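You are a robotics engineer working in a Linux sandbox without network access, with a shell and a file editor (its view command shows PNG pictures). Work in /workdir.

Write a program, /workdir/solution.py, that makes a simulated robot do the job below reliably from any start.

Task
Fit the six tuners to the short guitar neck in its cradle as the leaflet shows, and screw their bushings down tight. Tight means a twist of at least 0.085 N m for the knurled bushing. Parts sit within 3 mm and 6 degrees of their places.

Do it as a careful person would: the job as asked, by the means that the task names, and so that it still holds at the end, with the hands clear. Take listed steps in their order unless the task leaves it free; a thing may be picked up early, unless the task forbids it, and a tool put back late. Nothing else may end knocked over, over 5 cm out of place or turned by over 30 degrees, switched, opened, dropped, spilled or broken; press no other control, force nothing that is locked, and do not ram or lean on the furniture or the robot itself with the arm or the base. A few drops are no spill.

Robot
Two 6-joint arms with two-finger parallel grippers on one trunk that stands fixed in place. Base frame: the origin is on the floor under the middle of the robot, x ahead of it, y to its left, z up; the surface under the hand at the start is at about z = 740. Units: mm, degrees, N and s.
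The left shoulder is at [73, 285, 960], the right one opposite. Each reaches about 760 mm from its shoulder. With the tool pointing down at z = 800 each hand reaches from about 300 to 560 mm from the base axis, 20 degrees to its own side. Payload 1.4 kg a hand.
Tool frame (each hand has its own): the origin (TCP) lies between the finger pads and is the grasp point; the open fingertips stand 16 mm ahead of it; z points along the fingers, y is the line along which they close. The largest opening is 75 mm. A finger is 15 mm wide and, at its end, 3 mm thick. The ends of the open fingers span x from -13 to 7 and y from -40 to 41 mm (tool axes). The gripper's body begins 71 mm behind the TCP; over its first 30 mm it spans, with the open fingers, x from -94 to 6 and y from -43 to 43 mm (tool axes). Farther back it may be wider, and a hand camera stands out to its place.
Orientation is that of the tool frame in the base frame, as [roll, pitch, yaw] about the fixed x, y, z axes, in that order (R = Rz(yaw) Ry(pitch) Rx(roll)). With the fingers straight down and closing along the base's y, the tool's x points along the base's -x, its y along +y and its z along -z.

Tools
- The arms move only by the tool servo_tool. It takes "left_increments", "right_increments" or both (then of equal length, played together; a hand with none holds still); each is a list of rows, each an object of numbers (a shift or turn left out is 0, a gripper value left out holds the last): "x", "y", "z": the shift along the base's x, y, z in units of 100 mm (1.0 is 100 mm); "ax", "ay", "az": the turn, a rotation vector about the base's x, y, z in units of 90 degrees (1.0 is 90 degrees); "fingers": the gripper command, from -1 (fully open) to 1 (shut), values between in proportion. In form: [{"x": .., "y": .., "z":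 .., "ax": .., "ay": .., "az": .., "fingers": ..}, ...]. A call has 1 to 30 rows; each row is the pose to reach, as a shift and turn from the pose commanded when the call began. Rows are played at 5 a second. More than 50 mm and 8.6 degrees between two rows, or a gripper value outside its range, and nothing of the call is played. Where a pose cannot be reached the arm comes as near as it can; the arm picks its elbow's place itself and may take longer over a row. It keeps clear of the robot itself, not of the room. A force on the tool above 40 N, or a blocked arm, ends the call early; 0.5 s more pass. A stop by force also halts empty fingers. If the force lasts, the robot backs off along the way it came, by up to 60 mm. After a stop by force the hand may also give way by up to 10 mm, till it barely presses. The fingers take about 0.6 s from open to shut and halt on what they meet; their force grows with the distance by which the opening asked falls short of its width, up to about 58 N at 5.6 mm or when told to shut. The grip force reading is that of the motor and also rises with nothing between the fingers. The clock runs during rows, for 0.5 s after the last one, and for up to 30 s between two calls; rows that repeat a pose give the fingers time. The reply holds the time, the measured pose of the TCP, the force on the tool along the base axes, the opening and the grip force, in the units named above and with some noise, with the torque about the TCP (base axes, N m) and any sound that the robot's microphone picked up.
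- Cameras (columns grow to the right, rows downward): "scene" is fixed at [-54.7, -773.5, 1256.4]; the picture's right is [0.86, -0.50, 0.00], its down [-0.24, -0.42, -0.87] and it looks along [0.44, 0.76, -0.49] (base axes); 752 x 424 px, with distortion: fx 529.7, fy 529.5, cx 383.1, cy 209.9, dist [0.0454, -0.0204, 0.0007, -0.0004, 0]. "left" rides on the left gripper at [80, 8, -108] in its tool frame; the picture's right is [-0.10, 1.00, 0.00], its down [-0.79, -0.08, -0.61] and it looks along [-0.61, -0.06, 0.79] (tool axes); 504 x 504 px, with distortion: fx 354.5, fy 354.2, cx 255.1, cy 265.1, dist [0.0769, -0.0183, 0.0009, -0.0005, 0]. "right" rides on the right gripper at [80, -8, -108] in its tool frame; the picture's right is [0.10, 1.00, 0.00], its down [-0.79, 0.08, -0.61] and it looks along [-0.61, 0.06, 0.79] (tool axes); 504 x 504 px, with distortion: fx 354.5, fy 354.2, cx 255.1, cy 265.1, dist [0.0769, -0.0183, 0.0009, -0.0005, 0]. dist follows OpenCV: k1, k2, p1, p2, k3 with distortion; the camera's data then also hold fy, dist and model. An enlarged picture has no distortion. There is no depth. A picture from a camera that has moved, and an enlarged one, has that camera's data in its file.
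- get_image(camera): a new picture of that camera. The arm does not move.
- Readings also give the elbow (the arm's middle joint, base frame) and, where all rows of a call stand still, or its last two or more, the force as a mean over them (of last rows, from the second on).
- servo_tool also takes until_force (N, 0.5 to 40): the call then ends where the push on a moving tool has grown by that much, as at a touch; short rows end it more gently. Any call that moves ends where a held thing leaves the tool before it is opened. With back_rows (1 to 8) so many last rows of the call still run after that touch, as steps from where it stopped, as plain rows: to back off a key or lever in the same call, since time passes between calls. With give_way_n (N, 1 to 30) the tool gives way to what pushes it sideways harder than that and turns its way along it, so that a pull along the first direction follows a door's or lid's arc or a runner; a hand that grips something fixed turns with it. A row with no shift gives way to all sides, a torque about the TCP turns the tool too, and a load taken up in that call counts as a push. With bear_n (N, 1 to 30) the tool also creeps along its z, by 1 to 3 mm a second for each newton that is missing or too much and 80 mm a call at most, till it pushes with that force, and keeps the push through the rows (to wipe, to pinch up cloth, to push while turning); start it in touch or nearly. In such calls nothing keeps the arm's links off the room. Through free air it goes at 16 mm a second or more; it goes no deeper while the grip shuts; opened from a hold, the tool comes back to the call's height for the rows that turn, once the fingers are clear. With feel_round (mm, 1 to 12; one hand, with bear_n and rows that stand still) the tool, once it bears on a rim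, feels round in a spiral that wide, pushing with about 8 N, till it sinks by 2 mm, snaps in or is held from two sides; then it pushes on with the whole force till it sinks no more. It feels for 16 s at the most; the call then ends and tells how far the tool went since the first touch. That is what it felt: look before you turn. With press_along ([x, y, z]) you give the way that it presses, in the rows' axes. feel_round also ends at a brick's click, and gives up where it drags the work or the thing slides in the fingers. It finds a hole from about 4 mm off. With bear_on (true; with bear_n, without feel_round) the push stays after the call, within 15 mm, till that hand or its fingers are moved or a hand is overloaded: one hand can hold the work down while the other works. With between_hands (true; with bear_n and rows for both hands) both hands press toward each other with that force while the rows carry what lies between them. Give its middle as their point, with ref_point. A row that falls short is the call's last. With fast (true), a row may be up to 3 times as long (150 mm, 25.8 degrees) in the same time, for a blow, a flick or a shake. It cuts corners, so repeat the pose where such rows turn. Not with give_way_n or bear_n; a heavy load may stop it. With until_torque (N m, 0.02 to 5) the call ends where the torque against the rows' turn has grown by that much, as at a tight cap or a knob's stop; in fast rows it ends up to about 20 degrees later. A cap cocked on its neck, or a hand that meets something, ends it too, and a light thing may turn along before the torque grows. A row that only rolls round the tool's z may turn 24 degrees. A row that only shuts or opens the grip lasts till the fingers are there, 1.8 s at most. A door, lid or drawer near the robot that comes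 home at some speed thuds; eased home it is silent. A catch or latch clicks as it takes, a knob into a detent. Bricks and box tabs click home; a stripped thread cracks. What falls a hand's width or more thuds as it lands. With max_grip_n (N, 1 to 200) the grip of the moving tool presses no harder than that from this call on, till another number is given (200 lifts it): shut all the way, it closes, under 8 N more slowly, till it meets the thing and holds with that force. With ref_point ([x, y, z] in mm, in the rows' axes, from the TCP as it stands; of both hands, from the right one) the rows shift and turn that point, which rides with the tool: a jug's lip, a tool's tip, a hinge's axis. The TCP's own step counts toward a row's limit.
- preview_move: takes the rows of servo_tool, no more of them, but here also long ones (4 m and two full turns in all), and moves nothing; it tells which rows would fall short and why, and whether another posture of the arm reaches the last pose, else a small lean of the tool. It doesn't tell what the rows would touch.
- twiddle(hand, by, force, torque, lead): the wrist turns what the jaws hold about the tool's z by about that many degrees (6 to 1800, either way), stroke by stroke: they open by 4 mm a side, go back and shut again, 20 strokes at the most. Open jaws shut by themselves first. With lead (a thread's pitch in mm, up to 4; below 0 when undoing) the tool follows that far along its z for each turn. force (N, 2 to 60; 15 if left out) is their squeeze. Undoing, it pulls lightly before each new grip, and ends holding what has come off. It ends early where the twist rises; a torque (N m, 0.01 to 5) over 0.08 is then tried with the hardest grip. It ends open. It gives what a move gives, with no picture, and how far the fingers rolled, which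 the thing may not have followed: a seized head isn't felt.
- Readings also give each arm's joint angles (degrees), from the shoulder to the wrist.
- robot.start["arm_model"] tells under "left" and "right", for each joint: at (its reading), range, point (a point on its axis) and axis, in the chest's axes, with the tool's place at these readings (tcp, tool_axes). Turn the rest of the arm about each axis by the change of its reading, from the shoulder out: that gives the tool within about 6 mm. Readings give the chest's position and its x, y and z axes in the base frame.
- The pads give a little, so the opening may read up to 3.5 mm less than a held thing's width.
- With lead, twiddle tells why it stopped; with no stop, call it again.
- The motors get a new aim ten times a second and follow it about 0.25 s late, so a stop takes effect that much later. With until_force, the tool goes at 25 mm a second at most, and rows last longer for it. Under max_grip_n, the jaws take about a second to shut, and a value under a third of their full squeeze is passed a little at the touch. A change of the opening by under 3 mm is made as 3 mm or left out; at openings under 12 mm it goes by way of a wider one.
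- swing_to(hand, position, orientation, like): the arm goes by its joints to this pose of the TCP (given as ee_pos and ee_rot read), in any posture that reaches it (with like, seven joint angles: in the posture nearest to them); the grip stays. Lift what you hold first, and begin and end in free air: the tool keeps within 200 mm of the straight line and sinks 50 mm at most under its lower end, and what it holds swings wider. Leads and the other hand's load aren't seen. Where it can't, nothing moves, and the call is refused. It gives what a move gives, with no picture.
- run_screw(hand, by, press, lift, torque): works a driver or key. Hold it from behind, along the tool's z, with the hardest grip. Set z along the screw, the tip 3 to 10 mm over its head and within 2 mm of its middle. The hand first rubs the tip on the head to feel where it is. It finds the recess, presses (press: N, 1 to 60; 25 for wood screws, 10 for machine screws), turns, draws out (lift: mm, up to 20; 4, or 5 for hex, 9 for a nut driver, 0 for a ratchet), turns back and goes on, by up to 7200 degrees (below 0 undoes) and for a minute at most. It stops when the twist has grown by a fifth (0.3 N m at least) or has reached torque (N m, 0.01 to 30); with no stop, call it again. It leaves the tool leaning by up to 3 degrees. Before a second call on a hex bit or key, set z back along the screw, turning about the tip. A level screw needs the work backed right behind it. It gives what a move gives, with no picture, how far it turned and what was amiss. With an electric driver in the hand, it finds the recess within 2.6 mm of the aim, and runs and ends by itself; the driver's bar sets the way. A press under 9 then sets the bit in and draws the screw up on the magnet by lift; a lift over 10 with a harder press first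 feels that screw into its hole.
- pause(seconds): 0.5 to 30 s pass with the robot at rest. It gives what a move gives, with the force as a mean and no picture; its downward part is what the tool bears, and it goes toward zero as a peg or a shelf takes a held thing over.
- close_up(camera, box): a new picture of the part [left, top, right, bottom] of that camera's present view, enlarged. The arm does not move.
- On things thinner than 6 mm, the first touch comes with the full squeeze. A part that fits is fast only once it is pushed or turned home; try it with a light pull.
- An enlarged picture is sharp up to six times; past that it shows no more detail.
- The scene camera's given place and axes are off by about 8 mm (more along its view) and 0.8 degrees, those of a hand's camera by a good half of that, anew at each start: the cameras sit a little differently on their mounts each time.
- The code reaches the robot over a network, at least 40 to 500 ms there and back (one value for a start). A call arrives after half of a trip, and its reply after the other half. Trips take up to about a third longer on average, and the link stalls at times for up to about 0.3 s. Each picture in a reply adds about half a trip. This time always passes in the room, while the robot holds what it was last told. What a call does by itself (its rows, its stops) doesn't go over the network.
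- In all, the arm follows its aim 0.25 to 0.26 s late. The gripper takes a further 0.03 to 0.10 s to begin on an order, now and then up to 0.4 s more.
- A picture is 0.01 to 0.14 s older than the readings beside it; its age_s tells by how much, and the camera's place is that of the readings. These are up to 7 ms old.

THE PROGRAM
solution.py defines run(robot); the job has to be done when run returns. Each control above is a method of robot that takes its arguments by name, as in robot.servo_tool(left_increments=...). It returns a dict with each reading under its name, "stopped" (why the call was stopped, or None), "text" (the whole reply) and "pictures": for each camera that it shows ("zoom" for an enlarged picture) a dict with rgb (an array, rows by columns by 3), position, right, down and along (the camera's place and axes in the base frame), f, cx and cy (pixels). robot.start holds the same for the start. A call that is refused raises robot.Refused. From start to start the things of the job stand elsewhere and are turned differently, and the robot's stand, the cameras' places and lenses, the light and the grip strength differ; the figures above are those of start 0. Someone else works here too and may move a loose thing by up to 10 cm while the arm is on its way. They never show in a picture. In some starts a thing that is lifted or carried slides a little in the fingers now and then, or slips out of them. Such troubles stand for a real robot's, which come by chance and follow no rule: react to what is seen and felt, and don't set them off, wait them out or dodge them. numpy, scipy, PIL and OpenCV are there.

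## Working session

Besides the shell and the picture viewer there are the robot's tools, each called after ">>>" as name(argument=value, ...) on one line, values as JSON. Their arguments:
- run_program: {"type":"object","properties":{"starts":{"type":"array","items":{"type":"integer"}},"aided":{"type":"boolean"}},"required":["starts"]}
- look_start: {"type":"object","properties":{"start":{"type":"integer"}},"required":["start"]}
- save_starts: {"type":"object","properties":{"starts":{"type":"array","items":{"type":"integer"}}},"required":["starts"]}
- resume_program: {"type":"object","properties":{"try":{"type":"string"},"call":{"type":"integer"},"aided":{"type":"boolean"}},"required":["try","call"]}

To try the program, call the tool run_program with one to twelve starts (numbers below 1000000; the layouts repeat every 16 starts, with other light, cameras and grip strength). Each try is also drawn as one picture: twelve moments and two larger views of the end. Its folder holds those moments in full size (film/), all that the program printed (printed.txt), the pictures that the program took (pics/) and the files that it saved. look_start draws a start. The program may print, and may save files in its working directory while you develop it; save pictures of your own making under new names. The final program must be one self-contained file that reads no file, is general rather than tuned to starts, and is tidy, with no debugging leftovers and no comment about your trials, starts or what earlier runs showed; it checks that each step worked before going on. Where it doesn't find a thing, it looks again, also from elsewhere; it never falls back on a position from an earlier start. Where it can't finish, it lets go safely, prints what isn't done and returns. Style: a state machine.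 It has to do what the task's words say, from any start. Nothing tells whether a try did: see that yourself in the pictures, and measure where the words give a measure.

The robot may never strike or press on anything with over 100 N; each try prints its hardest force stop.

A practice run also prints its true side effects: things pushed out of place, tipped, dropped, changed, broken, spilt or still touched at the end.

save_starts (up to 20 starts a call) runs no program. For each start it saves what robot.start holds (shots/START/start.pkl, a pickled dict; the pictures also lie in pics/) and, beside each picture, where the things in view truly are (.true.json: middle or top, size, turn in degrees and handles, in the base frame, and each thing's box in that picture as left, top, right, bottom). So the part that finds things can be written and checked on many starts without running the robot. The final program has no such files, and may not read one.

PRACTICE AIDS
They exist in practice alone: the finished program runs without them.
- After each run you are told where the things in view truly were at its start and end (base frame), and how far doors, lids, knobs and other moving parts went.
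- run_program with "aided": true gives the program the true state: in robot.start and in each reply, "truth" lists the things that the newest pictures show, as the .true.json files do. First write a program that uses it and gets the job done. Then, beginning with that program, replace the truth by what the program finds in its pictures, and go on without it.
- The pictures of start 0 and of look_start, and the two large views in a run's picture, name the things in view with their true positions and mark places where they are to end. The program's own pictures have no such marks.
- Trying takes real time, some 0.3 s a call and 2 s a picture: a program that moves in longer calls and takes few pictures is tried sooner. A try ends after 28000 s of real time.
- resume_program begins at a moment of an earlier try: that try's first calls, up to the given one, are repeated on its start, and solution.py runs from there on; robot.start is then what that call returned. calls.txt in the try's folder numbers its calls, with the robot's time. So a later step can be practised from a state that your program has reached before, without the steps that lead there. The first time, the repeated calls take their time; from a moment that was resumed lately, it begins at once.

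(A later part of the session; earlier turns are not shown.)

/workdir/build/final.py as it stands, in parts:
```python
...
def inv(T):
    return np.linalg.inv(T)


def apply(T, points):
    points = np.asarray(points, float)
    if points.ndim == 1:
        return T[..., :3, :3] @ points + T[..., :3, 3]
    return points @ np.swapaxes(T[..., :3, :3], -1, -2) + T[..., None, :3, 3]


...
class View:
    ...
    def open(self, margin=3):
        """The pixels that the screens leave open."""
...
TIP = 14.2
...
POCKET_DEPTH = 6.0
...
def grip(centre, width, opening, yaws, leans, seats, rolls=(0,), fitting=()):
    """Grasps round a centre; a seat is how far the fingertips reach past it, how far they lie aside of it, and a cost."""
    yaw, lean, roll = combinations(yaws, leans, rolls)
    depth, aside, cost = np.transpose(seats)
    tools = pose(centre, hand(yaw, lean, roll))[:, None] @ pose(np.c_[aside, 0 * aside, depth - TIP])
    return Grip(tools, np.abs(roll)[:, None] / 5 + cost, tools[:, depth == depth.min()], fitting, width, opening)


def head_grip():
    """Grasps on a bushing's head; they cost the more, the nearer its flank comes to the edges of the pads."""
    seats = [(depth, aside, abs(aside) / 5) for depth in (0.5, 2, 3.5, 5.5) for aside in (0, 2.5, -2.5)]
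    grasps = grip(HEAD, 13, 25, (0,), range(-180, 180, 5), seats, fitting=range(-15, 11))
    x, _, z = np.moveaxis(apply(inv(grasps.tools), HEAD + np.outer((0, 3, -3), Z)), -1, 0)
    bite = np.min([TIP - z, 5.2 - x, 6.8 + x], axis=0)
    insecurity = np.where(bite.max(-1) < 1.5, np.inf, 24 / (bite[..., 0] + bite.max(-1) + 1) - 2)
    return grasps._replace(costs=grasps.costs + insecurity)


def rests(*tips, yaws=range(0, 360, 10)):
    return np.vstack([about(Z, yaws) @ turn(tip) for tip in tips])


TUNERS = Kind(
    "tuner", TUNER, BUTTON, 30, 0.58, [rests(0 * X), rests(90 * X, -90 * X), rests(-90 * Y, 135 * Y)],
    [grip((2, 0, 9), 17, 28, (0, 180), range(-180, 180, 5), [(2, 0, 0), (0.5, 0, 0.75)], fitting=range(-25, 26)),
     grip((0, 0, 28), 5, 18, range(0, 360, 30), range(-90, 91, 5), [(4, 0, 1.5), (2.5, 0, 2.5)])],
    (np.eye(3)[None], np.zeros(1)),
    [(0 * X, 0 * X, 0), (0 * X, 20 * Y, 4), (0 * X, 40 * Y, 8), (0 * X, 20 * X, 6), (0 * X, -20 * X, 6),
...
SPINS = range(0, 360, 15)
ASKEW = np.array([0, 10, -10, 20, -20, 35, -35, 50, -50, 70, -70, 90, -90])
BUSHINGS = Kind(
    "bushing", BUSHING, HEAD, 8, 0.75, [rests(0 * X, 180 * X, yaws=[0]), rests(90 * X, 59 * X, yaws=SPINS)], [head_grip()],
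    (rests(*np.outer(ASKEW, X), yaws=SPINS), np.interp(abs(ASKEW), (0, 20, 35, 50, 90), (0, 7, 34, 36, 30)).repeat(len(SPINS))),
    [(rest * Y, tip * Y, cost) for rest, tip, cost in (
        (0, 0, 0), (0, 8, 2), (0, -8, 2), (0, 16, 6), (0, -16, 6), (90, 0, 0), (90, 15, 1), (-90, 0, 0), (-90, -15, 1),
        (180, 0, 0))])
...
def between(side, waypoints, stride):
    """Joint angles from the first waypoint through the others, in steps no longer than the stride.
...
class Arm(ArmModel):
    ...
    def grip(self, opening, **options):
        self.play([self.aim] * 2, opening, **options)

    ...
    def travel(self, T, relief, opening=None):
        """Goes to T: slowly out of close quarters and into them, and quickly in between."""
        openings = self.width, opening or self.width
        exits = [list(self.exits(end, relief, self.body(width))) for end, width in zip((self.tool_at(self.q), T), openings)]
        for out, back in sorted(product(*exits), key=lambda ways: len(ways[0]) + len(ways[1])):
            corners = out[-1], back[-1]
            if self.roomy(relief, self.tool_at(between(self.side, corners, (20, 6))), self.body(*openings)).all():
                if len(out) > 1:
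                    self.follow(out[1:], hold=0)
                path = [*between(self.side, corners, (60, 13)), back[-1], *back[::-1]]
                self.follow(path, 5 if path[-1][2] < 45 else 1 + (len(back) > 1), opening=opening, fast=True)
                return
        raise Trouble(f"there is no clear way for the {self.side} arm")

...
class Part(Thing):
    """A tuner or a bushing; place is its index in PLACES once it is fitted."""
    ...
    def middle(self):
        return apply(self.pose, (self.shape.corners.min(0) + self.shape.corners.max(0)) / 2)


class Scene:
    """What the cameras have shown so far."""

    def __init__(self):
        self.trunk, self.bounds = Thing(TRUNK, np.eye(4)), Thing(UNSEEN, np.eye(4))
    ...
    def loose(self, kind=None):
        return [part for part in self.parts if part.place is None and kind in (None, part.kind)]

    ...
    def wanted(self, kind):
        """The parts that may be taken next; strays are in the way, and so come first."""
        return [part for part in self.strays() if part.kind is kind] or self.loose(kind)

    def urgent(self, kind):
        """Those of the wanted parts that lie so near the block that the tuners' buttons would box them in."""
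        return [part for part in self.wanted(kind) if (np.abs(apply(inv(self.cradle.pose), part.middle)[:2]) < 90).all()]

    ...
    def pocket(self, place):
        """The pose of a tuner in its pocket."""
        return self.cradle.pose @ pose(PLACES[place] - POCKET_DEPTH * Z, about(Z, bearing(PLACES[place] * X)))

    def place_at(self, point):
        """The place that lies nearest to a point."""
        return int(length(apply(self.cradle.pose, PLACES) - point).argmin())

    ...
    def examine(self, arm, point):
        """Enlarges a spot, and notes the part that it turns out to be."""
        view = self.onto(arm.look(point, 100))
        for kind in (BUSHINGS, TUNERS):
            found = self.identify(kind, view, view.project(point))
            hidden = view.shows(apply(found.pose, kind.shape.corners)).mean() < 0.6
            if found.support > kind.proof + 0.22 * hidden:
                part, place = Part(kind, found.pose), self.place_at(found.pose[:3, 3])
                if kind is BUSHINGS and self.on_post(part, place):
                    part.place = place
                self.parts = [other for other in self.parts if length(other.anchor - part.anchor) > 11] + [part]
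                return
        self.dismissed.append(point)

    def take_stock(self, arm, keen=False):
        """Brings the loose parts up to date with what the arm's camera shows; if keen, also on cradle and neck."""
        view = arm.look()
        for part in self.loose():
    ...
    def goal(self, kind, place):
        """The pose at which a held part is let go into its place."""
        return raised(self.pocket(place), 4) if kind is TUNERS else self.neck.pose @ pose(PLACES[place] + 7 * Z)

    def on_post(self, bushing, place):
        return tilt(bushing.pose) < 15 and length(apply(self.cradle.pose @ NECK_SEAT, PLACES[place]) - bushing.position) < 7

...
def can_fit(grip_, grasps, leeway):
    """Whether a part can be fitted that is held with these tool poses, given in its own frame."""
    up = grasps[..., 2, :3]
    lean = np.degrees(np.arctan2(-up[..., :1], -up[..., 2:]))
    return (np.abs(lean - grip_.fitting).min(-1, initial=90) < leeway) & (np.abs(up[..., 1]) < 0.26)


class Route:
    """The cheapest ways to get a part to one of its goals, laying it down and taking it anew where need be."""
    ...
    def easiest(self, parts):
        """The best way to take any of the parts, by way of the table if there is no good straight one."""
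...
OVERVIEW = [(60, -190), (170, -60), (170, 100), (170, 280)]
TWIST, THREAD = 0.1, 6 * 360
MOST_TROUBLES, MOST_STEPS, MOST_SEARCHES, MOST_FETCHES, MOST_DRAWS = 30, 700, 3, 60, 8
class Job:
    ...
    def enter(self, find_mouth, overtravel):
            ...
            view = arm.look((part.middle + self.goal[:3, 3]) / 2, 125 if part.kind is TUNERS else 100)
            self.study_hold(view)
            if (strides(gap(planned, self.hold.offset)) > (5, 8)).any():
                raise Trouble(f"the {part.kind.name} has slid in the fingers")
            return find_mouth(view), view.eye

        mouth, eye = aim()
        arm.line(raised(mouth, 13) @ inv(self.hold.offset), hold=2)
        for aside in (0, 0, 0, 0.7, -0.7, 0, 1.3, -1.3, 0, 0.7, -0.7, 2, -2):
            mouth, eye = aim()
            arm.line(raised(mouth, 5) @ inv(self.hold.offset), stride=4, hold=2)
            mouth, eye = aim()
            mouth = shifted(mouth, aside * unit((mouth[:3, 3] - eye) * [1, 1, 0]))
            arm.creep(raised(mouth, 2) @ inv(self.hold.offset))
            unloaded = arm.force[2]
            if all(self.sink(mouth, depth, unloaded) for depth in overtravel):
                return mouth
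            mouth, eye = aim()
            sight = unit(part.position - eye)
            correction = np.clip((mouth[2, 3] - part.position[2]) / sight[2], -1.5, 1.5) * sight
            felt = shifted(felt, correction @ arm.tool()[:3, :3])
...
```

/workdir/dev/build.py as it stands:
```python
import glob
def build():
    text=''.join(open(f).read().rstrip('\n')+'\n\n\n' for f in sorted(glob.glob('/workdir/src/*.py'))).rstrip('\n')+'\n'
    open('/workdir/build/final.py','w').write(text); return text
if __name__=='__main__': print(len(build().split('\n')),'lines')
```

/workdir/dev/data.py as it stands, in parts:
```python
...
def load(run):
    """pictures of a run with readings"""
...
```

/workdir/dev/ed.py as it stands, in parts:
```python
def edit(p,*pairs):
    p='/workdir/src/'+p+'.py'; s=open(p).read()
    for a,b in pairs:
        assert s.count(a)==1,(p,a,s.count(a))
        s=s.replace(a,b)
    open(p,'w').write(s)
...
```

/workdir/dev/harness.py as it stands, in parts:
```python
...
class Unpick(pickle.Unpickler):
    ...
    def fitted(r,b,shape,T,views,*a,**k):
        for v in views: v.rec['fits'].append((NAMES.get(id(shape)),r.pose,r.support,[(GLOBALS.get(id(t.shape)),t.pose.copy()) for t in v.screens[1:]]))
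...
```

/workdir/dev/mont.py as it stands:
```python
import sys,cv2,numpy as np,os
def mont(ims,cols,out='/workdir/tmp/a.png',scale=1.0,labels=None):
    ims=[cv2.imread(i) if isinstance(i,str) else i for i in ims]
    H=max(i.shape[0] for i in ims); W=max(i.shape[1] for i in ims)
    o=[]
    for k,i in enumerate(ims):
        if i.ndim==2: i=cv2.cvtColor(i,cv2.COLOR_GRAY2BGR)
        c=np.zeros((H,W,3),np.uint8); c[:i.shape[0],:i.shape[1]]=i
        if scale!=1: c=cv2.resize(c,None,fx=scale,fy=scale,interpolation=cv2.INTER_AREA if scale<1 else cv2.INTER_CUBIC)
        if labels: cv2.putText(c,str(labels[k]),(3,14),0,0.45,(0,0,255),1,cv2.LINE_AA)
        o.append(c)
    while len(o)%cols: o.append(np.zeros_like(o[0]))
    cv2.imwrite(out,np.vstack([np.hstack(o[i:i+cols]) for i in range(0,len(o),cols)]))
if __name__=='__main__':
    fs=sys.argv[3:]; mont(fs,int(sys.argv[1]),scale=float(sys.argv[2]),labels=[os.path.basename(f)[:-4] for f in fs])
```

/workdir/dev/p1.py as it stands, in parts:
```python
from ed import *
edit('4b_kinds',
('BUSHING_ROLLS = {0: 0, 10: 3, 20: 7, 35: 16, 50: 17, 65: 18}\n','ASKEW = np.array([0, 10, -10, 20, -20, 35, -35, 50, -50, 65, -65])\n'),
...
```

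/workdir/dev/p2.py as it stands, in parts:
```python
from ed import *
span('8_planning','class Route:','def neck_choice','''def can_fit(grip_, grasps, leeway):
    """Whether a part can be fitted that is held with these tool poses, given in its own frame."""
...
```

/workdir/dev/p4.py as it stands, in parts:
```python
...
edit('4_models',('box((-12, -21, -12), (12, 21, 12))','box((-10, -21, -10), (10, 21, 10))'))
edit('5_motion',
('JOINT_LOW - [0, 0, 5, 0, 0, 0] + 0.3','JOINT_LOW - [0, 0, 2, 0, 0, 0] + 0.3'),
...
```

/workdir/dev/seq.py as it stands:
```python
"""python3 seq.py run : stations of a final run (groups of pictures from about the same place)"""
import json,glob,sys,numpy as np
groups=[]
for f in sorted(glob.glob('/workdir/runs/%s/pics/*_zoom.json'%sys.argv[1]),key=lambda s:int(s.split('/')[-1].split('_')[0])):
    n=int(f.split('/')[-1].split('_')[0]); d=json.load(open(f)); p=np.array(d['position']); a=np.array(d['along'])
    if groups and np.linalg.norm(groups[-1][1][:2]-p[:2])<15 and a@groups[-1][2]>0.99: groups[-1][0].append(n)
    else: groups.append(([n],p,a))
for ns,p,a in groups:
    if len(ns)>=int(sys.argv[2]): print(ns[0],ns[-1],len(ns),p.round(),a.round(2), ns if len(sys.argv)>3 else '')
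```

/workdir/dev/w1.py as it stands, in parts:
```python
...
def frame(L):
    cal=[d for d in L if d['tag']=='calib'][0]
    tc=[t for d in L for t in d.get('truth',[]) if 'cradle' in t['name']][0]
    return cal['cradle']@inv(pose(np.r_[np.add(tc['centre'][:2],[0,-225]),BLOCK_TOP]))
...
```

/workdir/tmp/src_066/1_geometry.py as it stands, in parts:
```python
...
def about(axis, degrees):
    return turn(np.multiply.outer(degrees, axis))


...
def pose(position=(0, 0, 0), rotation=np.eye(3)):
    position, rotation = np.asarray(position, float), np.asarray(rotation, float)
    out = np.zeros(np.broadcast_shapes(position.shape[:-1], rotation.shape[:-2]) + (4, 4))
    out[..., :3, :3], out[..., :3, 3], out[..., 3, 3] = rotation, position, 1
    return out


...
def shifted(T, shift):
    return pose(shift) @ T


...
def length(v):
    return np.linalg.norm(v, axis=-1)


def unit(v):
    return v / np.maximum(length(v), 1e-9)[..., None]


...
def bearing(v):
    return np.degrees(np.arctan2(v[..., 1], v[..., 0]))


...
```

```bash
cd /workdir; sed -n '/== SET_BUSHING \[761/,/== RECOVER/p' runs/065_start224/log.txt | cut -c1-200 | grep -v "local" | head -60; sed -n '/== SET_BUSHING \[857/,/== FETCH/p' runs/065_start224/log.txt | cut -c1-200 | tail -12
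```

```text
== SET_BUSHING [761 t=1192 real=1670 pics=334]
  hold v334 B0.83 w12.7 offset [-2.3  1.6 17.7] change [ 0.1 -0.1  0.1  0.3  0.4  0.1] at [ 292.1 -148.7  832.2] t0.9 b-45 | bush[292, -148, 839] y63 t7
  hold v335 B0.81 w12.7 offset [-2.4  1.6 17.6] change [-0.1 -0.  -0.   0.1 -0.2  0. ] at [ 292.7 -148.6  817.9] t0.6 b-45 | bush[292, -148, 825] y63 t6
  hold v336 B0.80 w12.7 offset [-2.2  1.6 17.7] change [ 0.1 -0.1  0.1  0.2  0.6  0.1] at [ 294.4 -147.9  809.6] t0.5 b-45 | bush[294, -147, 817] y63 t6
  sink 3.5 False lag [-0.7  1.1  2.8] F [ 1.49 -0.59  6.26] before 0.3
  hold v337 B0.81 w12.7 offset [-2.2  1.6 17.7] change [ 0.1 -0.   0.1  0.3  0.5  0.1] at [ 292.6 -147.5  804.3] t0.5 b-45 | bush[292, -147, 812] y63 t6
  hold v338 B0.82 w12.7 offset [-2.2  1.6 17.3] change [-0.  -0.  -0.   0.2 -0.2  0.1] at [ 292.9 -149.2  819.2] t0.6 b-45 | bush[292, -149, 826] y63 t7
  hold v339 B0.81 w12.7 offset [-2.1  1.6 17.3] change [ 0.  -0.1  0.   0.3 -0.   0.1] at [ 293.4 -149.1  809.3] t0.1 b-45 | bush[292, -148, 816] y62 t7
  sink 3.5 False lag [-1.5  1.6  3.5] F [ 0.32 -0.82  7.09] before 1.2
  hold v340 B0.84 w12.5 offset [-2.   1.6 17.4] change [ 0.1 -0.   0.1  0.4 -0.2  0.1] at [ 292.1 -147.5  804.8] t0.9 b-45 | bush[291, -147, 812] y63 t9
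  hold v341 B0.84 w12.5 offset [-2.3  1.7 17.4] change [-0.1  0.  -0.1  0.3 -1.1  0.1] at [ 293.5 -148.7  818.6] t0.8 b-45 | bush[293, -149, 825] y63 t8
  hold v342 B0.85 w12.5 offset [-2.2  1.6 17.5] change [ 0.1 -0.   0.   0.5 -0.3  0.1] at [ 291.4 -148.1  809.4] t1.1 b-45 | bush[290, -147, 816] y63 t9
  sink 3.5 False lag [-1.6  2.1  3.2] F [-0.71 -1.31  6.65] before 2.5
  hold v343 B0.85 w12.5 offset [-2.2  1.7 17.5] change [ 0.1  0.   0.   0.4 -0.2  0.1] at [ 292.  -146.9  804.5] t1.0 b-45 | bush[291, -147, 812] y63 t8
  hold v344 B0.85 w12.5 offset [-2.2  1.6 17.4] change [-0.  -0.  -0.   0.3 -0.8  0.1] at [ 293.4 -149.3  818. ] t0.6 b-45 | bush[293, -149, 825] y63 t8
  hold v345 B0.85 w12.5 offset [-2.2  1.6 17.4] change [ 0.  -0.   0.   0.4 -0.6  0.1] at [ 293.5 -148.1  809.4] t0.3 b-45 | bush[292, -147, 816] y63 t8
  sink 3.5 False lag [-1.6  1.9  3.1] F [ 0.89 -0.69  7.05] before 1.4
  hold v346 B0.84 w12.5 offset [-2.1  1.6 17.4] change [ 0.1 -0.1  0.1  0.4 -0.2  0.1] at [ 292.  -147.6  804.6] t1.2 b-46 | bush[291, -147, 812] y62 t9
  hold v347 B0.85 w12.5 offset [-2.3  1.6 17.4] change [-0.1 -0.  -0.   0.3 -1.1  0.1] at [ 293.2 -148.8  818.3] t0.9 b-45 | bush[293, -149, 825] y63 t8
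  hold v348 B0.82 w12.5 offset [-2.2  1.7 17.4] change [-0.   0.  -0.   0.3 -0.8  0.1] at [ 292.3 -148.2  809.5] t0.3 b-45 | bush[291, -147, 816] y63 t9
  sink 3.5 False lag [-1.4  1.4  3.2] F [-1.52 -2.33  6.75] before 1.8
  hold v349 B0.86 w12.5 offset [-2.1  1.6 17.5] change [ 0.1  0.   0.1  0.4 -0.2  0.1] at [ 291.2 -147.2  804.5] t1.5 b-45 | bush[291, -147, 812] y62 t9
  hold v350 B0.85 w12.5 offset [-2.2  1.6 17.4] change [-0.  -0.  -0.   0.3 -0.9  0.1] at [ 293.2 -148.7  818.5] t0.7 b-45 | bush[292, -149, 825] y63 t9
  hold v351 B0.84 w12.5 offset [-2.1  1.6 17.4] change [ 0.1 -0.   0.   0.4 -0.2  0.1] at [ 291.1 -148.8  809.5] t0.8 b-45 | bush[290, -148, 816] y63 t9
  sink 3.5 False lag [-1.   1.7  3. ] F [ 1.58 -0.07  6.88] before 0.9
  hold v352 B0.83 w12.5 offset [-2.1  1.6 17.5] change [ 0.1  0.   0.1  0.4 -0.1  0.1] at [ 292.4 -147.4  804.5] t1.1 b-45 | bush[292, -147, 812] y63 t8
  hold v353 B0.84 w12.5 offset [-2.2  1.6 17.3] change [-0.1 -0.  -0.   0.3 -1.   0.1] at [ 293.2 -148.9  818.3] t1.2 b-45 | bush[293, -149, 825] y62 t8
  hold v354 B0.84 w12.5 offset [-2.1  1.6 17.3] change [ 0.  -0.   0.   0.4 -0.3  0.1] at [ 292.3 -148.4  809.9] t0.9 b-45 | bush[291, -147, 816] y63 t9
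  sink 3.5 False lag [-2.   2.2  3. ] F [ 2.5  -0.04  7.12] before 0.2
  hold v355 B0.84 w12.5 offset [-2.1  1.6 17.4] change [ 0.1  0.   0.1  0.4 -0.3  0.1] at [ 292.2 -147.8  804.7] t1.0 b-45 | bush[291, -148, 812] y63 t8
  hold v356 B0.85 w12.5 offset [-2.1  1.6 17.5] change [ 0.1  0.   0.   0.4 -0.2  0.1] at [ 292.8 -147.9  817.9] t0.1 b-45 | bush[293, -148, 825] y63 t9
  hold v357 B0.83 w12.5 offset [-2.2  1.6 17.5] change [ 0.  -0.1  0.   0.4 -0.5  0.1] at [ 291.7 -148.7  809.4] t0.4 b-45 | bush[291, -148, 816] y63 t9
  sink 3.5 False lag [-1.7 -0.3  3. ] F [-0.16 -2.35  7.55] before 1.2
  hold v358 B0.84 w12.5 offset [-2.1  1.6 17.5] change [0.1 0.  0.1 0.3 0.  0.1] at [ 290.2 -147.4  804.4] t1.0 b-45 | bush[290, -147, 812] y63 t9
  hold v359 B0.85 w12.5 offset [-2.2  1.6 17.3] change [-0.  -0.  -0.   0.4 -0.7  0.1] at [ 293.7 -147.7  819. ] t0.9 b-45 | bush[294, -148, 825] y63 t8
  hold v360 B0.84 w12.5 offset [-2.1  1.6 17.4] change [ 0.  -0.   0.   0.4 -0.4  0.1] at [ 291.4 -148.2  809.7] t0.5 b-45 | bush[290, -147, 816] y63 t9
  sink 3.5 False lag [-2.2  1.4  3.2] F [ 2.48 -0.17  7.92] before 2.2
  hold v361 B0.84 w12.5 offset [-2.   1.6 17.4] change [ 0.1 -0.   0.1  0.4  0.1  0.1] at [ 291.1 -147.6  804.6] t1.3 b-45 | bush[291, -148, 812] y63 t9
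  hold v362 B0.84 w12.5 offset [-2.1  1.6 17.4] change [ 0.1 -0.   0.1  0.4 -0.1  0.1] at [ 292.3 -148.5  817.4] t0.2 b-45 | bush[292, -148, 824] y63 t9
  hold v363 B0.83 w12.5 offset [-2.1  1.6 17.4] change [ 0.  -0.1  0.   0.4 -0.4  0.1] at [ 291.9 -148.4  810.3] t0.3 b-45 | bush[291, -148, 817] y63 t9
  sink 3.5 False lag [-2.4  1.3  3.2] F [-0.77 -1.71  8.22] before 1.9
  hold v364 B0.82 w12.5 offset [-2.1  1.6 17.3] change [ 0.   0.   0.   0.3 -0.3  0.1] at [ 291.1 -147.9  804.5] t1.1 b-46 | bush[291, -148, 812] y62 t9
  hold v365 B0.84 w12.5 offset [-2.2  1.6 17.2] change [-0.1  0.  -0.   0.3 -1.1  0.1] at [ 292.8 -147.6  817.7] t0.8 b-45 | bush[292, -147, 824] y63 t9
  hold v366 B0.84 w12.5 offset [-2.2  1.6 17.3] change [-0.  -0.  -0.   0.3 -0.7  0.1] at [ 292.4 -149.   809.9] t0.3 b-45 | bush[291, -148, 816] y63 t9
  sink 3.5 False lag [-2.   0.8  3. ] F [ 0.38 -1.43  7.57] before 1.7
  hold v367 B0.83 w12.5 offset [-2.   1.6 17.4] change [0.2 0.  0.1 0.3 0.3 0.1] at [ 290.5 -146.9  804.6] t2.0 b-45 | bush[290, -147, 812] y63 t9
  hold v368 B0.86 w12.5 offset [-2.2  1.6 17.4] change [-0.  -0.  -0.   0.4 -0.8  0.1] at [ 292.5 -148.2  817.5] t0.9 b-45 | bush[292, -148, 824] y63 t9
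  hold v369 B0.84 w12.5 offset [-2.2  1.7 17.4] change [-0.   0.  -0.   0.4 -0.7  0.1] at [ 292.4 -147.8  809.9] t0.0 b-45 | bush[291, -147, 816] y63 t9
  sink 3.5 False lag [-1.8  1.2  3.2] F [-0.06 -0.8   6.56] before 1.1
  hold v370 B0.84 w12.5 offset [-2.2  1.6 17.4] change [ 0.1 -0.   0.   0.4 -0.1  0.1] at [ 292.8 -149.8  804.6] t1.7 b-45 | bush[292, -150, 812] y63 t9
  hold v371 B0.86 w12.5 offset [-2.4  1.7 17.6] change [-0.   0.  -0.   0.4 -0.8  0.1] at [ 292.7 -148.5  817.1] t0.6 b-45 | bush[292, -148, 824] y63 t9
  hold v372 B0.85 w12.5 offset [-2.3  1.7 17.6] change [ 0.1  0.   0.   0.4 -0.1  0.1] at [ 292.8 -148.2  808.9] t0.6 b-45 | bush[292, -148, 816] y63 t9
  sink 3.5 False lag [-0.6  0.5  3. ] F [ 0.48 -0.9   6.19] before 0.4
  hold v373 B0.82 w12.5 offset [-2.3  1.7 17.6] change [-0.  -0.  -0.   0.3 -0.7  0.1] at [ 291.5 -146.6  804.6] t0.1 b-45 | bush[290, -146, 812] y63 t9
PRINT Trouble in SET_BUSHING: the bushing won't go into its place
== RECOVER [854 t=1275 real=1864 pics=374]
    local v401 B0.86 N0.88 [-1.2  0.2 -0.1 -0.   0.  -0.1]
  sink 3.5 False lag [-1.9 -0.2  2.9] F [-0.67 -1.82  9.07] before 1.1
  hold v402 B0.85 w12.5 offset [-2.3  1.6 17.7] change [ 0.1 -0.1  0.1  0.3  0.4  0.1] at [ 290.2 -147.6  803.9] t1.2 b-30 | bush[290, -148, 812] y78 t9
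    local v402 B0.85 N0.84 [-0.9 -0.4 -0.7  0.   0.  -0. ]
  hold v403 B0.86 w12.5 offset [-2.3  1.5 17.6] change [ 0.  -0.1  0.   0.3 -0.   0.1] at [ 293.2 -149.   817.6] t0.5 b-30 | bush[293, -149, 824] y78 t8
    local v403 B0.86 N0.86 [-0.7 -0.4 -0.1 -0.  -0.  -0.2]
  hold v404 B0.85 w12.5 offset [-2.3  1.6 17.6] change [ 0.  -0.1  0.   0.4  0.2  0.1] at [ 291.9 -147.8  809.5] t0.4 b-30 | bush[291, -148, 816] y78 t8
    local v404 B0.85 N0.90 [-0.1 -0.4  0.  -0.  -0.  -0.2]
  sink 3.5 True lag [0.4 1.3 0.8] F [0.23 0.2  1.88] before 1.8
  sink 7.5 True lag [-0.4  1.1  0.4] F [-0.41  0.4   2.34] before 1.8
  check_bushing 5 v405  [ 292.9 -148.9  789.7] t0.1 b-0 | bush[292, -147, 798] y78 t0
== FETCH [932 t=1347 real=2004 pics=406]
```

```bash
cd /workdir; cat dev/show.py; cat dev/dv.py | head -70
```

```text
"""python3 dev/show.py run n[,n..] [KINDS] : views with best fits -> tmp/a.png"""
from dv import *
def load(run,n,V={}):
    if run not in V: V[run]=pickle.load(open('/workdir/runs/%s/views.pkl'%run,'rb'))
    d=V[run][n]; a=FakeArm(d); a.lens=dict(rgb=cv2.imread('/workdir/runs/%s/pics/000_%s.png'%(run,a.side))[...,::-1]) if os.path.exists('/workdir/runs/%s/pics/000_%s.png'%(run,a.side)) else None
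    v=View(dict(d,rgb=cv2.imread('/workdir/runs/%s/v%04d.jpg'%(run,n))[...,::-1]),a); v.d=d; return v
def screens(v,f): return v.past([Thing(getattr(F,n),T) for n,T in f[3] if n and hasattr(F,n)])
if __name__=='__main__':
    ims=[]; mode=sys.argv[3] if len(sys.argv)>3 else 'both'
    for n in map(int,sys.argv[2].split(',')):
        v=load(sys.argv[1],n); raw=overlay(v,[]); im=raw.copy()
        if mode!='raw':
            fs=v.d['fits']; print(n,[(f[0],round(f[2],2),f[1][:3,3].round(1),round(tilt(f[1]))) for f in fs][-6:])
            for k in dict.fromkeys(f[0] for f in fs):
                f=max([f for f in fs if f[0]==k],key=lambda f:f[2])
                if k:
                    idx,px,_,col=screens(v,f).edges(getattr(F,k),f[1])
                    for p,c in zip(px,col): cv2.circle(im,tuple((p*16).astype(int)),14,(0,0,255) if c.any() else (0,255,0),-1,cv2.LINE_AA,4)
        cv2.putText(im,str(n),(5,18),0,.6,(0,255,255),2)
        ims+=[raw,im] if mode=='both' else [im]
    ims=[cv2.resize(i,(504,504)) for i in ims]; c=min(len(ims),4 if len(ims)>6 else 3 if len(ims)!=4 else 2)
    ims+=[ims[0]*0]*(-len(ims)%c); out=np.vstack([np.hstack(ims[i:i+c]) for i in range(0,len(ims),c)])
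    if c>2: out=cv2.resize(out,None,fx=1280/out.shape[1],fy=1280/out.shape[1],interpolation=cv2.INTER_AREA)
    cv2.imwrite('/workdir/tmp/a.png',out)
"""dev helpers around the built program"""
import sys,time,pickle,os,cv2,numpy as np
sys.path[:0]=['/workdir/build','/workdir/dev']
import final as F
from final import *
np.set_printoptions(precision=2,suppress=True,linewidth=200)
class Spy:
    """wraps the robot: counts calls, keeps the truth, prints stops"""
    def __init__(s,robot): s.r=robot; s.start=robot.start; s.Refused=robot.Refused; s.n=0; s.truth=robot.start.get('truth',[]); s.known={}; s.last=robot.start; s.t0=time.time(); s.npic=0
    def __getattr__(s,name):
        def f(**kw):
            r=getattr(s.r,name)(**kw); s.n+=1
            if 'clock' in r: s.last=r
            if r['pictures']: s.truth=r.get('truth',[]); s.npic+=1
            head=r['text'].split('clock')[0].strip()
            if 'clock' in r and (r['stopped'] or head): print('   [%d] %s stopped=%s | %s'%(s.n,name,r['stopped'],head[:250]))
            for l in r['text'].split('\n'):
                if 'sound' in l or ('out of reach' in l and l not in head): print('   [%d]'%s.n,l[:250])
            return r
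        return f
    def stamp(s): return '[%d t=%.0f real=%.0f pics=%d]'%(s.n,s.last['clock'],time.time()-s.t0,s.npic)
def overlay(view,items,scale=1):
    im=cv2.resize(np.ascontiguousarray(view.rgb[...,::-1]),None,fx=scale,fy=scale,interpolation=cv2.INTER_CUBIC)
    for shape,T in items:
        idx,px,n,col=view.edges(shape,T)
        for p,c in zip(px,col): cv2.circle(im,tuple(((p+.5)*scale*16-8).astype(int)),12,(0,0,255) if c.any() else (0,255,0),-1,cv2.LINE_AA,4)
    return im
def pack(v,**kw):
    return dict(png=cv2.imencode('.png',v.rgb)[1],f=v.f,cx=v.centre[0],cy=v.centre[1],side=v.arm.side,q=v.q,slack=v.slack,width=v.width,errors=v.arm.errors.copy(),mount=v.arm.given_mount,**kw)
class FakeArm(ArmModel):
    def __init__(s,d): s.side=d['side']; s.errors=d['errors']; s.given_mount=d['mount']; s.q=d['q']; s.slack=d['slack']; s.width=d['width']
def unpack(d,errors=None,run=None):
    a=FakeArm(d)
    if run: a.lens=dict(rgb=cv2.imread(run+'/pics/000_%s.png'%a.side)[...,::-1])
    if errors is not None: a.errors=errors
    v=View(dict(d,rgb=cv2.imdecode(d['png'],1)),a); v.d=d; return v
from mont import mont
```

```bash
cd /workdir/dev; cat > q2.py <<'E'
"""grasp choices at saved FETCH states"""
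import glob,re,pickle,sys,numpy as np
from dv import *
from harness import Unpick
out={}
files=sorted(glob.glob('/workdir/runs/06[157]_*/states/FETCH_*.pkl'))[int(sys.argv[2])::2]
for f in files:
    try: j,_=Unpick(open(f,'rb')).load()
    except Exception as e: continue
    scene=j.scene; kind=BUSHINGS if j.neck_seated else TUNERS
    goals=np.array([scene.goal(kind,p) for p in range(6) if p not in scene.fitted(kind)])
    r=Route(kind,goals,scene,j.arms,())
    c=r.easiest(scene.urgent(kind) or scene.wanted(kind))
    if c.cost==np.inf: out[f]=(kind.name,np.inf,0,0,False); continue
    g=inv(c.thing.pose)@c.tool; up=g[2,:3]
    lean=np.degrees(np.arctan2(-up[0],-up[2])); corner=apply(g,np.array([[-6.8,0,14.2],[5.2,0,14.2]]))[:,2].min()
    out[f]=(kind.name,c.cost,lean,corner,bool(can_fit(c.grip,g,7)))
pickle.dump(out,open('/workdir/tmp/%s_%s.pkl'%tuple(sys.argv[1:3]),'wb'))
E
time (timeout 500 python3 q2.py old 0 & timeout 500 python3 q2.py old 1; wait); python3 - <<'E'
import pickle,numpy as np
o={**pickle.load(open('/workdir/tmp/old_0.pkl','rb')),**pickle.load(open('/workdir/tmp/old_1.pkl','rb'))}
for k in('tuner','bushing'):
    R=[v for v in o.values() if v[0]==k]; print(k,len(R),'inf',sum(v[1]==np.inf for v in R),'direct',sum(v[4] for v in R)); print(sorted((round(v[2]),round(v[3],1)) for v in R if v[4] and abs(v[2])>3))
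E
```

```text
tuner 121 inf 22 direct 76
[(-25, np.float64(4.3)), (-15, np.float64(5.3)), (-15, np.float64(5.3)), (-15, np.float64(6.8)), (-5, np.float64(6.4)), (-5, np.float64(7.9)), (5, np.float64(6.6)), (5, np.float64(6.6)), (5, np.float64(6.6)), (5, np.float64(6.6)), (5, np.float64(6.6)), (10, np.float64(7.6)), (10, np.float64(7.6)), (10, np.float64(7.6)), (15, np.float64(5.7)), (15, np.float64(5.7)), (20, np.float64(5.3)), (25, np.float64(5.0)), (25, np.float64(5.0))]
bushing 102 inf 32 direct 54
[(-15, np.float64(1.4)), (-15, np.float64(1.4)), (-15, np.float64(1.4)), (-15, np.float64(1.4)), (-15, np.float64(3.4)), (-15, np.float64(4.9)), (-10, np.float64(1.9)), (-10, np.float64(3.9)), (-10, np.float64(4.3)), (-10, np.float64(5.3)), (-10, np.float64(5.4)), (-5, np.float64(2.4)), (-5, np.float64(5.9)), (5, np.float64(4.3))]
real	5m22.700s
user	10m1.149s
sys	0m16.622s
```

```bash
cd /workdir/dev; python3 - <<'E'
import pickle,numpy as np,collections
o={**pickle.load(open('/workdir/tmp/old_0.pkl','rb')),**pickle.load(open('/workdir/tmp/old_1.pkl','rb'))}
c=collections.Counter((f.split('/')[3],v[0]) for f,v in o.items() if v[1]==np.inf); print(c)
for f,v in sorted(o.items()):
    if v[4] and (v[2]<-7 or v[2]>12): print(f[14:],v[0],np.round(v[1:4],1))
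E
```

```text
Counter({('065_start239', 'bushing'): 19, ('065_start232', 'bushing'): 13, ('065_start225', 'tuner'): 10, ('065_start224', 'tuner'): 6, ('065_start236', 'tuner'): 6})
061_start209/states/FETCH_472.pkl bushing [  1.  -10.    1.9]
061_start209/states/FETCH_500.pkl bushing [  6.2 -10.    5.4]
061_start212/states/FETCH_552.pkl bushing [  5.9 -10.    3.9]
061_start213/states/FETCH_222.pkl tuner [ 1.2 15.   5.7]
061_start213/states/FETCH_249.pkl tuner [ 1.9 25.   5. ]
061_start213/states/FETCH_525.pkl bushing [  2.4 -15.    1.4]
061_start213/states/FETCH_578.pkl bushing [  2.3 -15.    1.4]
065_start224/states/FETCH_509.pkl bushing [  1.8 -10.    4.3]
065_start224/states/FETCH_746.pkl bushing [  3.8 -15.    3.4]
065_start225/states/FETCH_226.pkl tuner [  2.3 -15.    6.8]
065_start225/states/FETCH_280.pkl tuner [  1.4 -15.    5.3]
065_start227/states/FETCH_1008.pkl bushing [  1.7 -15.    1.4]
065_start227/states/FETCH_1034.pkl bushing [  2.8 -10.    5.3]
065_start227/states/FETCH_415.pkl tuner [ 1.1 15.   5.7]
065_start239/states/FETCH_425.pkl tuner [  7.2 -25.    4.3]
067_start312/states/FETCH_226.pkl tuner [ 3.6 25.   5. ]
067_start312/states/FETCH_442.pkl bushing [  4.5 -15.    1.4]
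067_start313/states/FETCH_170.pkl tuner [ 1.4 20.   5.3]
067_start313/states/FETCH_196.pkl tuner [  7.1 -15.    5.3]
067_start313/states/FETCH_472.pkl bushing [  6.4 -15.    4.9]
```

```bash
cd /workdir; python3 dev/seq.py 066_start313 100 x | tail -1 | cut -c1-300; cat dev/pm.py | head -20; python3 dev/pm.py 066_start313 873,875,877,880,884,887
```

```text
873 1161 122 [322.  34. 984.] [ 0.05 -0.42 -0.91] [873, 875, 877, 880, 882, 884, 887, 889, 891, 894, 896, 898, 901, 903, 905, 908, 911, 913, 916, 918, 920, 923, 925, 927, 930, 932, 934, 937, 939, 941, 944, 946, 948, 951, 953, 955, 958, 960, 963, 966, 969, 971, 973, 975, 978, 980, 982, 985, 987, 989,
"""python3 pm.py run n,n,.. : montage of a final run's pictures -> tmp/a.png"""
import sys,cv2,numpy as np
ims=[]
for n in sys.argv[2].split(','):
    im=cv2.resize(cv2.imread('/workdir/runs/%s/pics/%03d_zoom.png'%(sys.argv[1],int(n))),(504,504)); cv2.putText(im,n,(5,18),0,.6,(0,255,255),2); ims.append(im)
c=min(len(ims),4 if len(ims)>6 else 3 if len(ims)!=4 else 2); ims+=[ims[0]*0]*(-len(ims)%c)
out=np.vstack([np.hstack(ims[i:i+c]) for i in range(0,len(ims),c)])
if c>2: out=cv2.resize(out,None,fx=1280/out.shape[1],fy=1280/out.shape[1],interpolation=cv2.INTER_AREA)
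cv2.imwrite('/workdir/tmp/a.png',out)
```

View /workdir/tmp/a.png

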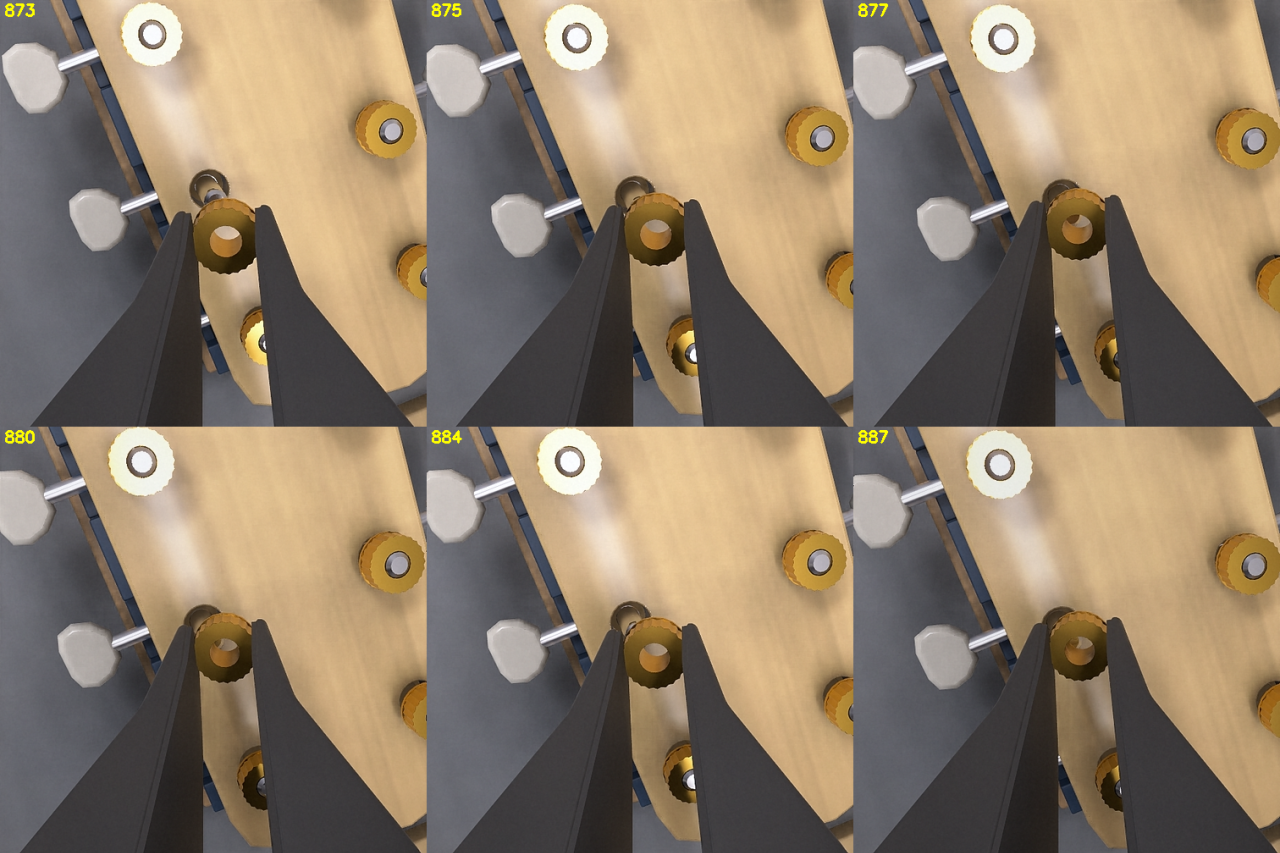

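```bash
cd /workdir/dev; cat > q3.py <<'E'
import glob,re,numpy as np
rows=[]
for d in sorted(glob.glob('/workdir/runs/05[489]_*')+glob.glob('/workdir/runs/06[1-57]_*')):
    try: L=open(d+'/log.txt').read()
    except: continue
    for m in re.finditer(r'== (SEAT_TUNER|SET_BUSHING) \[(\d+) [^\n]*\n(.*?)(?=\n== )',L,re.S):
        H=re.findall(r'hold v\d+ \S+ w(\S+) offset \[([^\]]*)\] change \[[^\]]*\] at \[[^\]]*\] t(\S+) b\S+ \| \w+\[[^\]]*\] y\S+ t(\d+)',m.group(3))
        if len(H)<3: continue
        h=H[2]; off=[float(x) for x in h[1].split()]
        rows.append((m.group(1),off[1],float(h[2]),int(h[3]),m.group(3).count(' False lag'),d[14:],m.group(2),float(h[0])))
for k in('SET_BUSHING','SEAT_TUNER'):
    R=[r for r in rows if r[0]==k]; print(k,len(R))
    for lo,hi in((0,.25),(.25,.45),(.45,.65),(.65,.95),(.95,1.35),(1.35,9)):
        S=[r for r in R if lo<=abs(r[1])<hi]
        if S: print(' |y|',lo,hi,'n',len(S),'true tilt med %.1f max %d'%(np.median([r[3] for r in S]),max(r[3] for r in S)),'miss rate %.2f'%np.mean([r[4]>0 for r in S]),sorted(r[4] for r in S if r[4]>1))
    for r in R:
        if r[3]>=5 or r[4]>=4 or abs(r[1])>.9: print('   ',r)
E
python3 q3.py | cut -c1-200
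```

```text
SET_BUSHING 264
 |y| 0 0.25 n 241 true tilt med 1.0 max 2 miss rate 0.24 [2, 2, 2, 2, 2, 2, 2, 2, 2, 2, 2, 2, 3, 3, 4, 4, 4, 4, 5]
 |y| 0.25 0.45 n 5 true tilt med 2.0 max 9 miss rate 0.60 [3]
 |y| 0.65 0.95 n 1 true tilt med 5.0 max 5 miss rate 1.00 [6]
 |y| 0.95 1.35 n 2 true tilt med 1.0 max 2 miss rate 0.00 []
 |y| 1.35 9 n 15 true tilt med 5.0 max 11 miss rate 0.33 [6, 8, 9, 11, 13]
    ('SET_BUSHING', -1.8, 0.4, 3, 11, '054_start18', '569', 12.9)
    ('SET_BUSHING', -0.7, 0.2, 5, 6, '054_start18', '657', 12.6)
    ('SET_BUSHING', -1.3, 0.5, 2, 0, '054_start20', '614', 13.0)
    ('SET_BUSHING', -2.0, 0.1, 11, 8, '054_start22', '534', 12.8)
    ('SET_BUSHING', -0.4, 0.2, 9, 1, '054_start26', '618', 13.3)
    ('SET_BUSHING', -0.2, 0.5, 1, 5, '054_start27', '582', 12.8)
    ('SET_BUSHING', -1.3, 0.5, 0, 0, '054_start29', '493', 13.3)
    ('SET_BUSHING', -1.7, 0.6, 9, 0, '058_start100', '690', 12.7)
    ('SET_BUSHING', 0.0, 0.5, 2, 4, '058_start101', '420', 12.7)
    ('SET_BUSHING', 1.4, 0.4, 2, 0, '058_start101', '501', 13.0)
    ('SET_BUSHING', 0.0, 0.1, 1, 4, '058_start104', '452', 12.6)
    ('SET_BUSHING', 1.6, 0.2, 0, 0, '058_start105', '500', 13.4)
    ('SET_BUSHING', 1.4, 0.4, 3, 0, '058_start107', '498', 13.0)
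    ('SET_BUSHING', -1.4, 0.3, 6, 0, '058_start109', '484', 12.9)
    ('SET_BUSHING', 1.4, 0.2, 1, 0, '059_start112', '524', 13.4)
    ('SET_BUSHING', -0.2, 0.2, 0, 4, '059_start114', '450', 12.8)
    ('SET_BUSHING', -1.8, 0.2, 2, 0, '059_start123', '485', 13.2)
    ('SET_BUSHING', -1.5, 0.5, 9, 0, '059_start125', '484', 12.9)
    ('SET_BUSHING', -0.1, 0.4, 1, 4, '061_start212', '448', 12.8)
    ('SET_BUSHING', -1.5, 0.2, 11, 6, '061_start212', '567', 12.8)
    ('SET_BUSHING', 1.6, 0.5, 6, 13, '065_start224', '761', 12.7)
    ('SET_BUSHING', 1.6, 0.4, 8, 9, '065_start224', '857', 12.5)
    ('SET_BUSHING', 1.8, 0.8, 2, 0, '067_start313', '460', 13.1)
    ('SET_BUSHING', -1.6, 0.2, 5, 0, '067_start313', '486', 12.9)
SEAT_TUNER 290
 |y| 0 0.25 n 272 true tilt med 0.0 max 2 miss rate 0.14 [2, 2, 2, 2, 2, 2, 2, 3, 4]
 |y| 0.25 0.45 n 17 true tilt med 1.0 max 2 miss rate 0.00 []
 |y| 0.45 0.65 n 1 true tilt med 2.0 max 2 miss rate 0.00 []
    ('SEAT_TUNER', 0.0, 0.0, 0, 4, '067_start312', '243', 16.8)
```

```bash
cd /workdir/dev; python3 - <<'E'
from ed import *
edit('4b_kinds',
('''def head_grip():''','''def body_grip():
    """Grasps on a tuner's body; they cost the more, the sooner a finger's corner would meet the block beside the pocket."""
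    grasps = grip((2, 0, 9), 17, 28, (0, 180), range(-180, 180, 5), [(2, 0, 0), (0.5, 0, 0.75)], fitting=range(-25, 26))
    lowest = apply(grasps.tools, np.array([[-6.8, 0, TIP], [5.2, 0, TIP]]))[..., 2].min(-1)
    from_above = grasps.tools[..., 2, 2] < -0.88
    return grasps._replace(costs=grasps.costs + 1.5 * from_above * np.maximum(POCKET_DEPTH + 0.6 - lowest, 0))


def head_grip():'''),
('''    [grip((2, 0, 9), 17, 28, (0, 180), range(-180, 180, 5), [(2, 0, 0), (0.5, 0, 0.75)], fitting=range(-25, 26)),
     grip((0, 0, 28)''','''    [body_grip(), grip((0, 0, 28)'''),
('''    (rests(*np.outer(ASKEW, X), yaws=SPINS), np.interp(abs(ASKEW), (0, 20, 35, 50, 90), (0, 7, 34, 36, 30)).repeat(len(SPINS))),''',
'''    (rests(*np.outer(ASKEW, X), yaws=SPINS),
     np.interp(abs(ASKEW), (0, 10, 20, 35, 50, 90), (0, 7, 9, 34, 36, 30)).repeat(len(SPINS))),'''))
edit('8_planning',
('''    """Whether a part can be fitted that is held with these tool poses, given in its own frame."""''',
'''    """Whether a part can be fitted that is held with these tool poses, given in its own frame.

    One that was taken askew can't: the pads may square it at any moment."""'''),
('(np.abs(up[..., 1]) < 0.26)','(np.abs(up[..., 1]) < 0.09)'))
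edit('5_motion',
('''        """Goes to T: slowly out of close quarters and into them, and quickly in between."""''',
 '''        """Goes to T: slowly out of close quarters and into them, and in between quickly unless it carries something."""'''),
('''                path = [*between(self.side, corners, (60, 13)), back[-1], *back[::-1]]''',
 '''                path = [*between(self.side, corners, (30, 9) if len(self.load) else (60, 13)), back[-1], *back[::-1]]'''))
edit('7_scene',
('''                part, place = Part(kind, found.pose), self.place_at(found.pose[:3, 3])
                if kind is BUSHINGS and self.on_post(part, place):
                    part.place = place
                self.parts = [other for other in self.parts if length(other.anchor - part.anchor) > 11] + [part]
                return
        self.dismissed.append(point)
''','''                part, place = Part(kind, found.pose), self.place_at(found.pose[:3, 3])
                if any(part.passes_for(other) for other in self.parts if other.place is not None):
                    break
                if kind is BUSHINGS and self.on_post(part, place):
                    part.place = place
                twins = [other for other in self.loose() if length(other.anchor - part.anchor) < 11]
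                self.parts = [other for other in self.parts if other not in twins] + [part]
                return
        self.dismissed.append(point)
'''),
('''        return apply(self.pose, (self.shape.corners.min(0) + self.shape.corners.max(0)) / 2)
''','''        return apply(self.pose, (self.shape.corners.min(0) + self.shape.corners.max(0)) / 2)

    def passes_for(self, other):
        """Whether this may be a second sighting of another part."""
        apart = length(self.anchor - other.anchor)
        return apart < 11 or self.kind is other.kind and max(apart, length(self.position - other.position)) < 15
'''))
edit('9_job',
('''TWIST, THREAD =''','''PROBES = [(0, 0), (0, 0), (0, 0), (0.7, 0), (-0.7, 0), (0, 0), (1.3, 0), (-1.3, 0),
          (0, 1), (0, -1), (2, 0), (-2, 0), (0, 2), (0, -2)]
TWIST, THREAD ='''),
('''        for aside in (0, 0, 0, 0.7, -0.7, 0, 1.3, -1.3, 0, 0.7, -0.7, 2, -2):''','''        for farther, aside in PROBES:'''),
('''shifted(mouth, aside * unit((mouth[:3, 3] - eye) * [1, 1, 0]))''','''shifted(mouth, about(Z, bearing(mouth[:3, 3] - eye)) @ [farther, aside, 0])'''))
E
cd ..; python3 dev/build.py; python3 dev/lint.py; sed -n 1,122p src/1_geometry.py | grep -n -A6 "^def apply\|^def bearing\|^def about\|^def shifted"; cd dev; python3 - <<'E'
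from dv import *
g=TUNERS.grips[0]; up=inv(g.tools[:,0])[:,:3,2]
ok=can_fit(g,g.tools[:,0],1)
print(g.costs.shape,g.tools.shape)
for i in np.flatnonzero(ok): u=g.tools[i,0,2,:3]; print(round(np.degrees(np.arctan2(-u[0],-u[2]))),g.costs[i],end='; ')
print(about(Z,bearing(np.array([0,3.,-5])))@[1,0.5,0])
E
```

```text
2349 lines
lines 2348 long []
undefined set()
unused set()
unused attrs set()
[]
35:def about(axis, degrees):
36-    return turn(np.multiply.outer(degrees, axis))
37-
38-
39-def turn_of(matrix):
40-    return Rotation.from_matrix(matrix).as_rotvec(degrees=True)
41-
--
54:def apply(T, points):
55-    points = np.asarray(points, float)
56-    if points.ndim == 1:
57-        return T[..., :3, :3] @ points + T[..., :3, 3]
58-    return points @ np.swapaxes(T[..., :3, :3], -1, -2) + T[..., None, :3, 3]
59-
60-
61:def shifted(T, shift):
62-    return pose(shift) @ T
63-
64-
65-def raised(T, height):
66-    return shifted(T, np.multiply.outer(height, Z))
67-
--
96:def bearing(v):
97-    return np.degrees(np.arctan2(v[..., 1], v[..., 0]))
98-
99-
100-def tilt(T):
101-    return angle(T[..., :3, 2], Z)
102-
(144, 2) (144, 2, 4, 4)
-25 [3.43 2.14]; -20 [2.71 1.34]; -15 [1.94 0.75]; -10 [1.13 0.75]; -5 [0.28 0.75]; 0 [0.   0.75]; 5 [0.07 0.75]; 10 [0.71 0.75]; 15 [1.32 0.75]; 20 [1.89 0.75]; 25 [2.42 1.13]; -25 [3.43 2.14]; -20 [2.71 1.34]; -15 [1.94 0.75]; -10 [1.13 0.75]; -5 [0.28 0.75]; 0 [0.   0.75]; 5 [0.07 0.75]; 10 [0.71 0.75]; 15 [1.32 0.75]; 20 [1.89 0.75]; 25 [2.42 1.13]; [-0.5  1.   0. ]
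```

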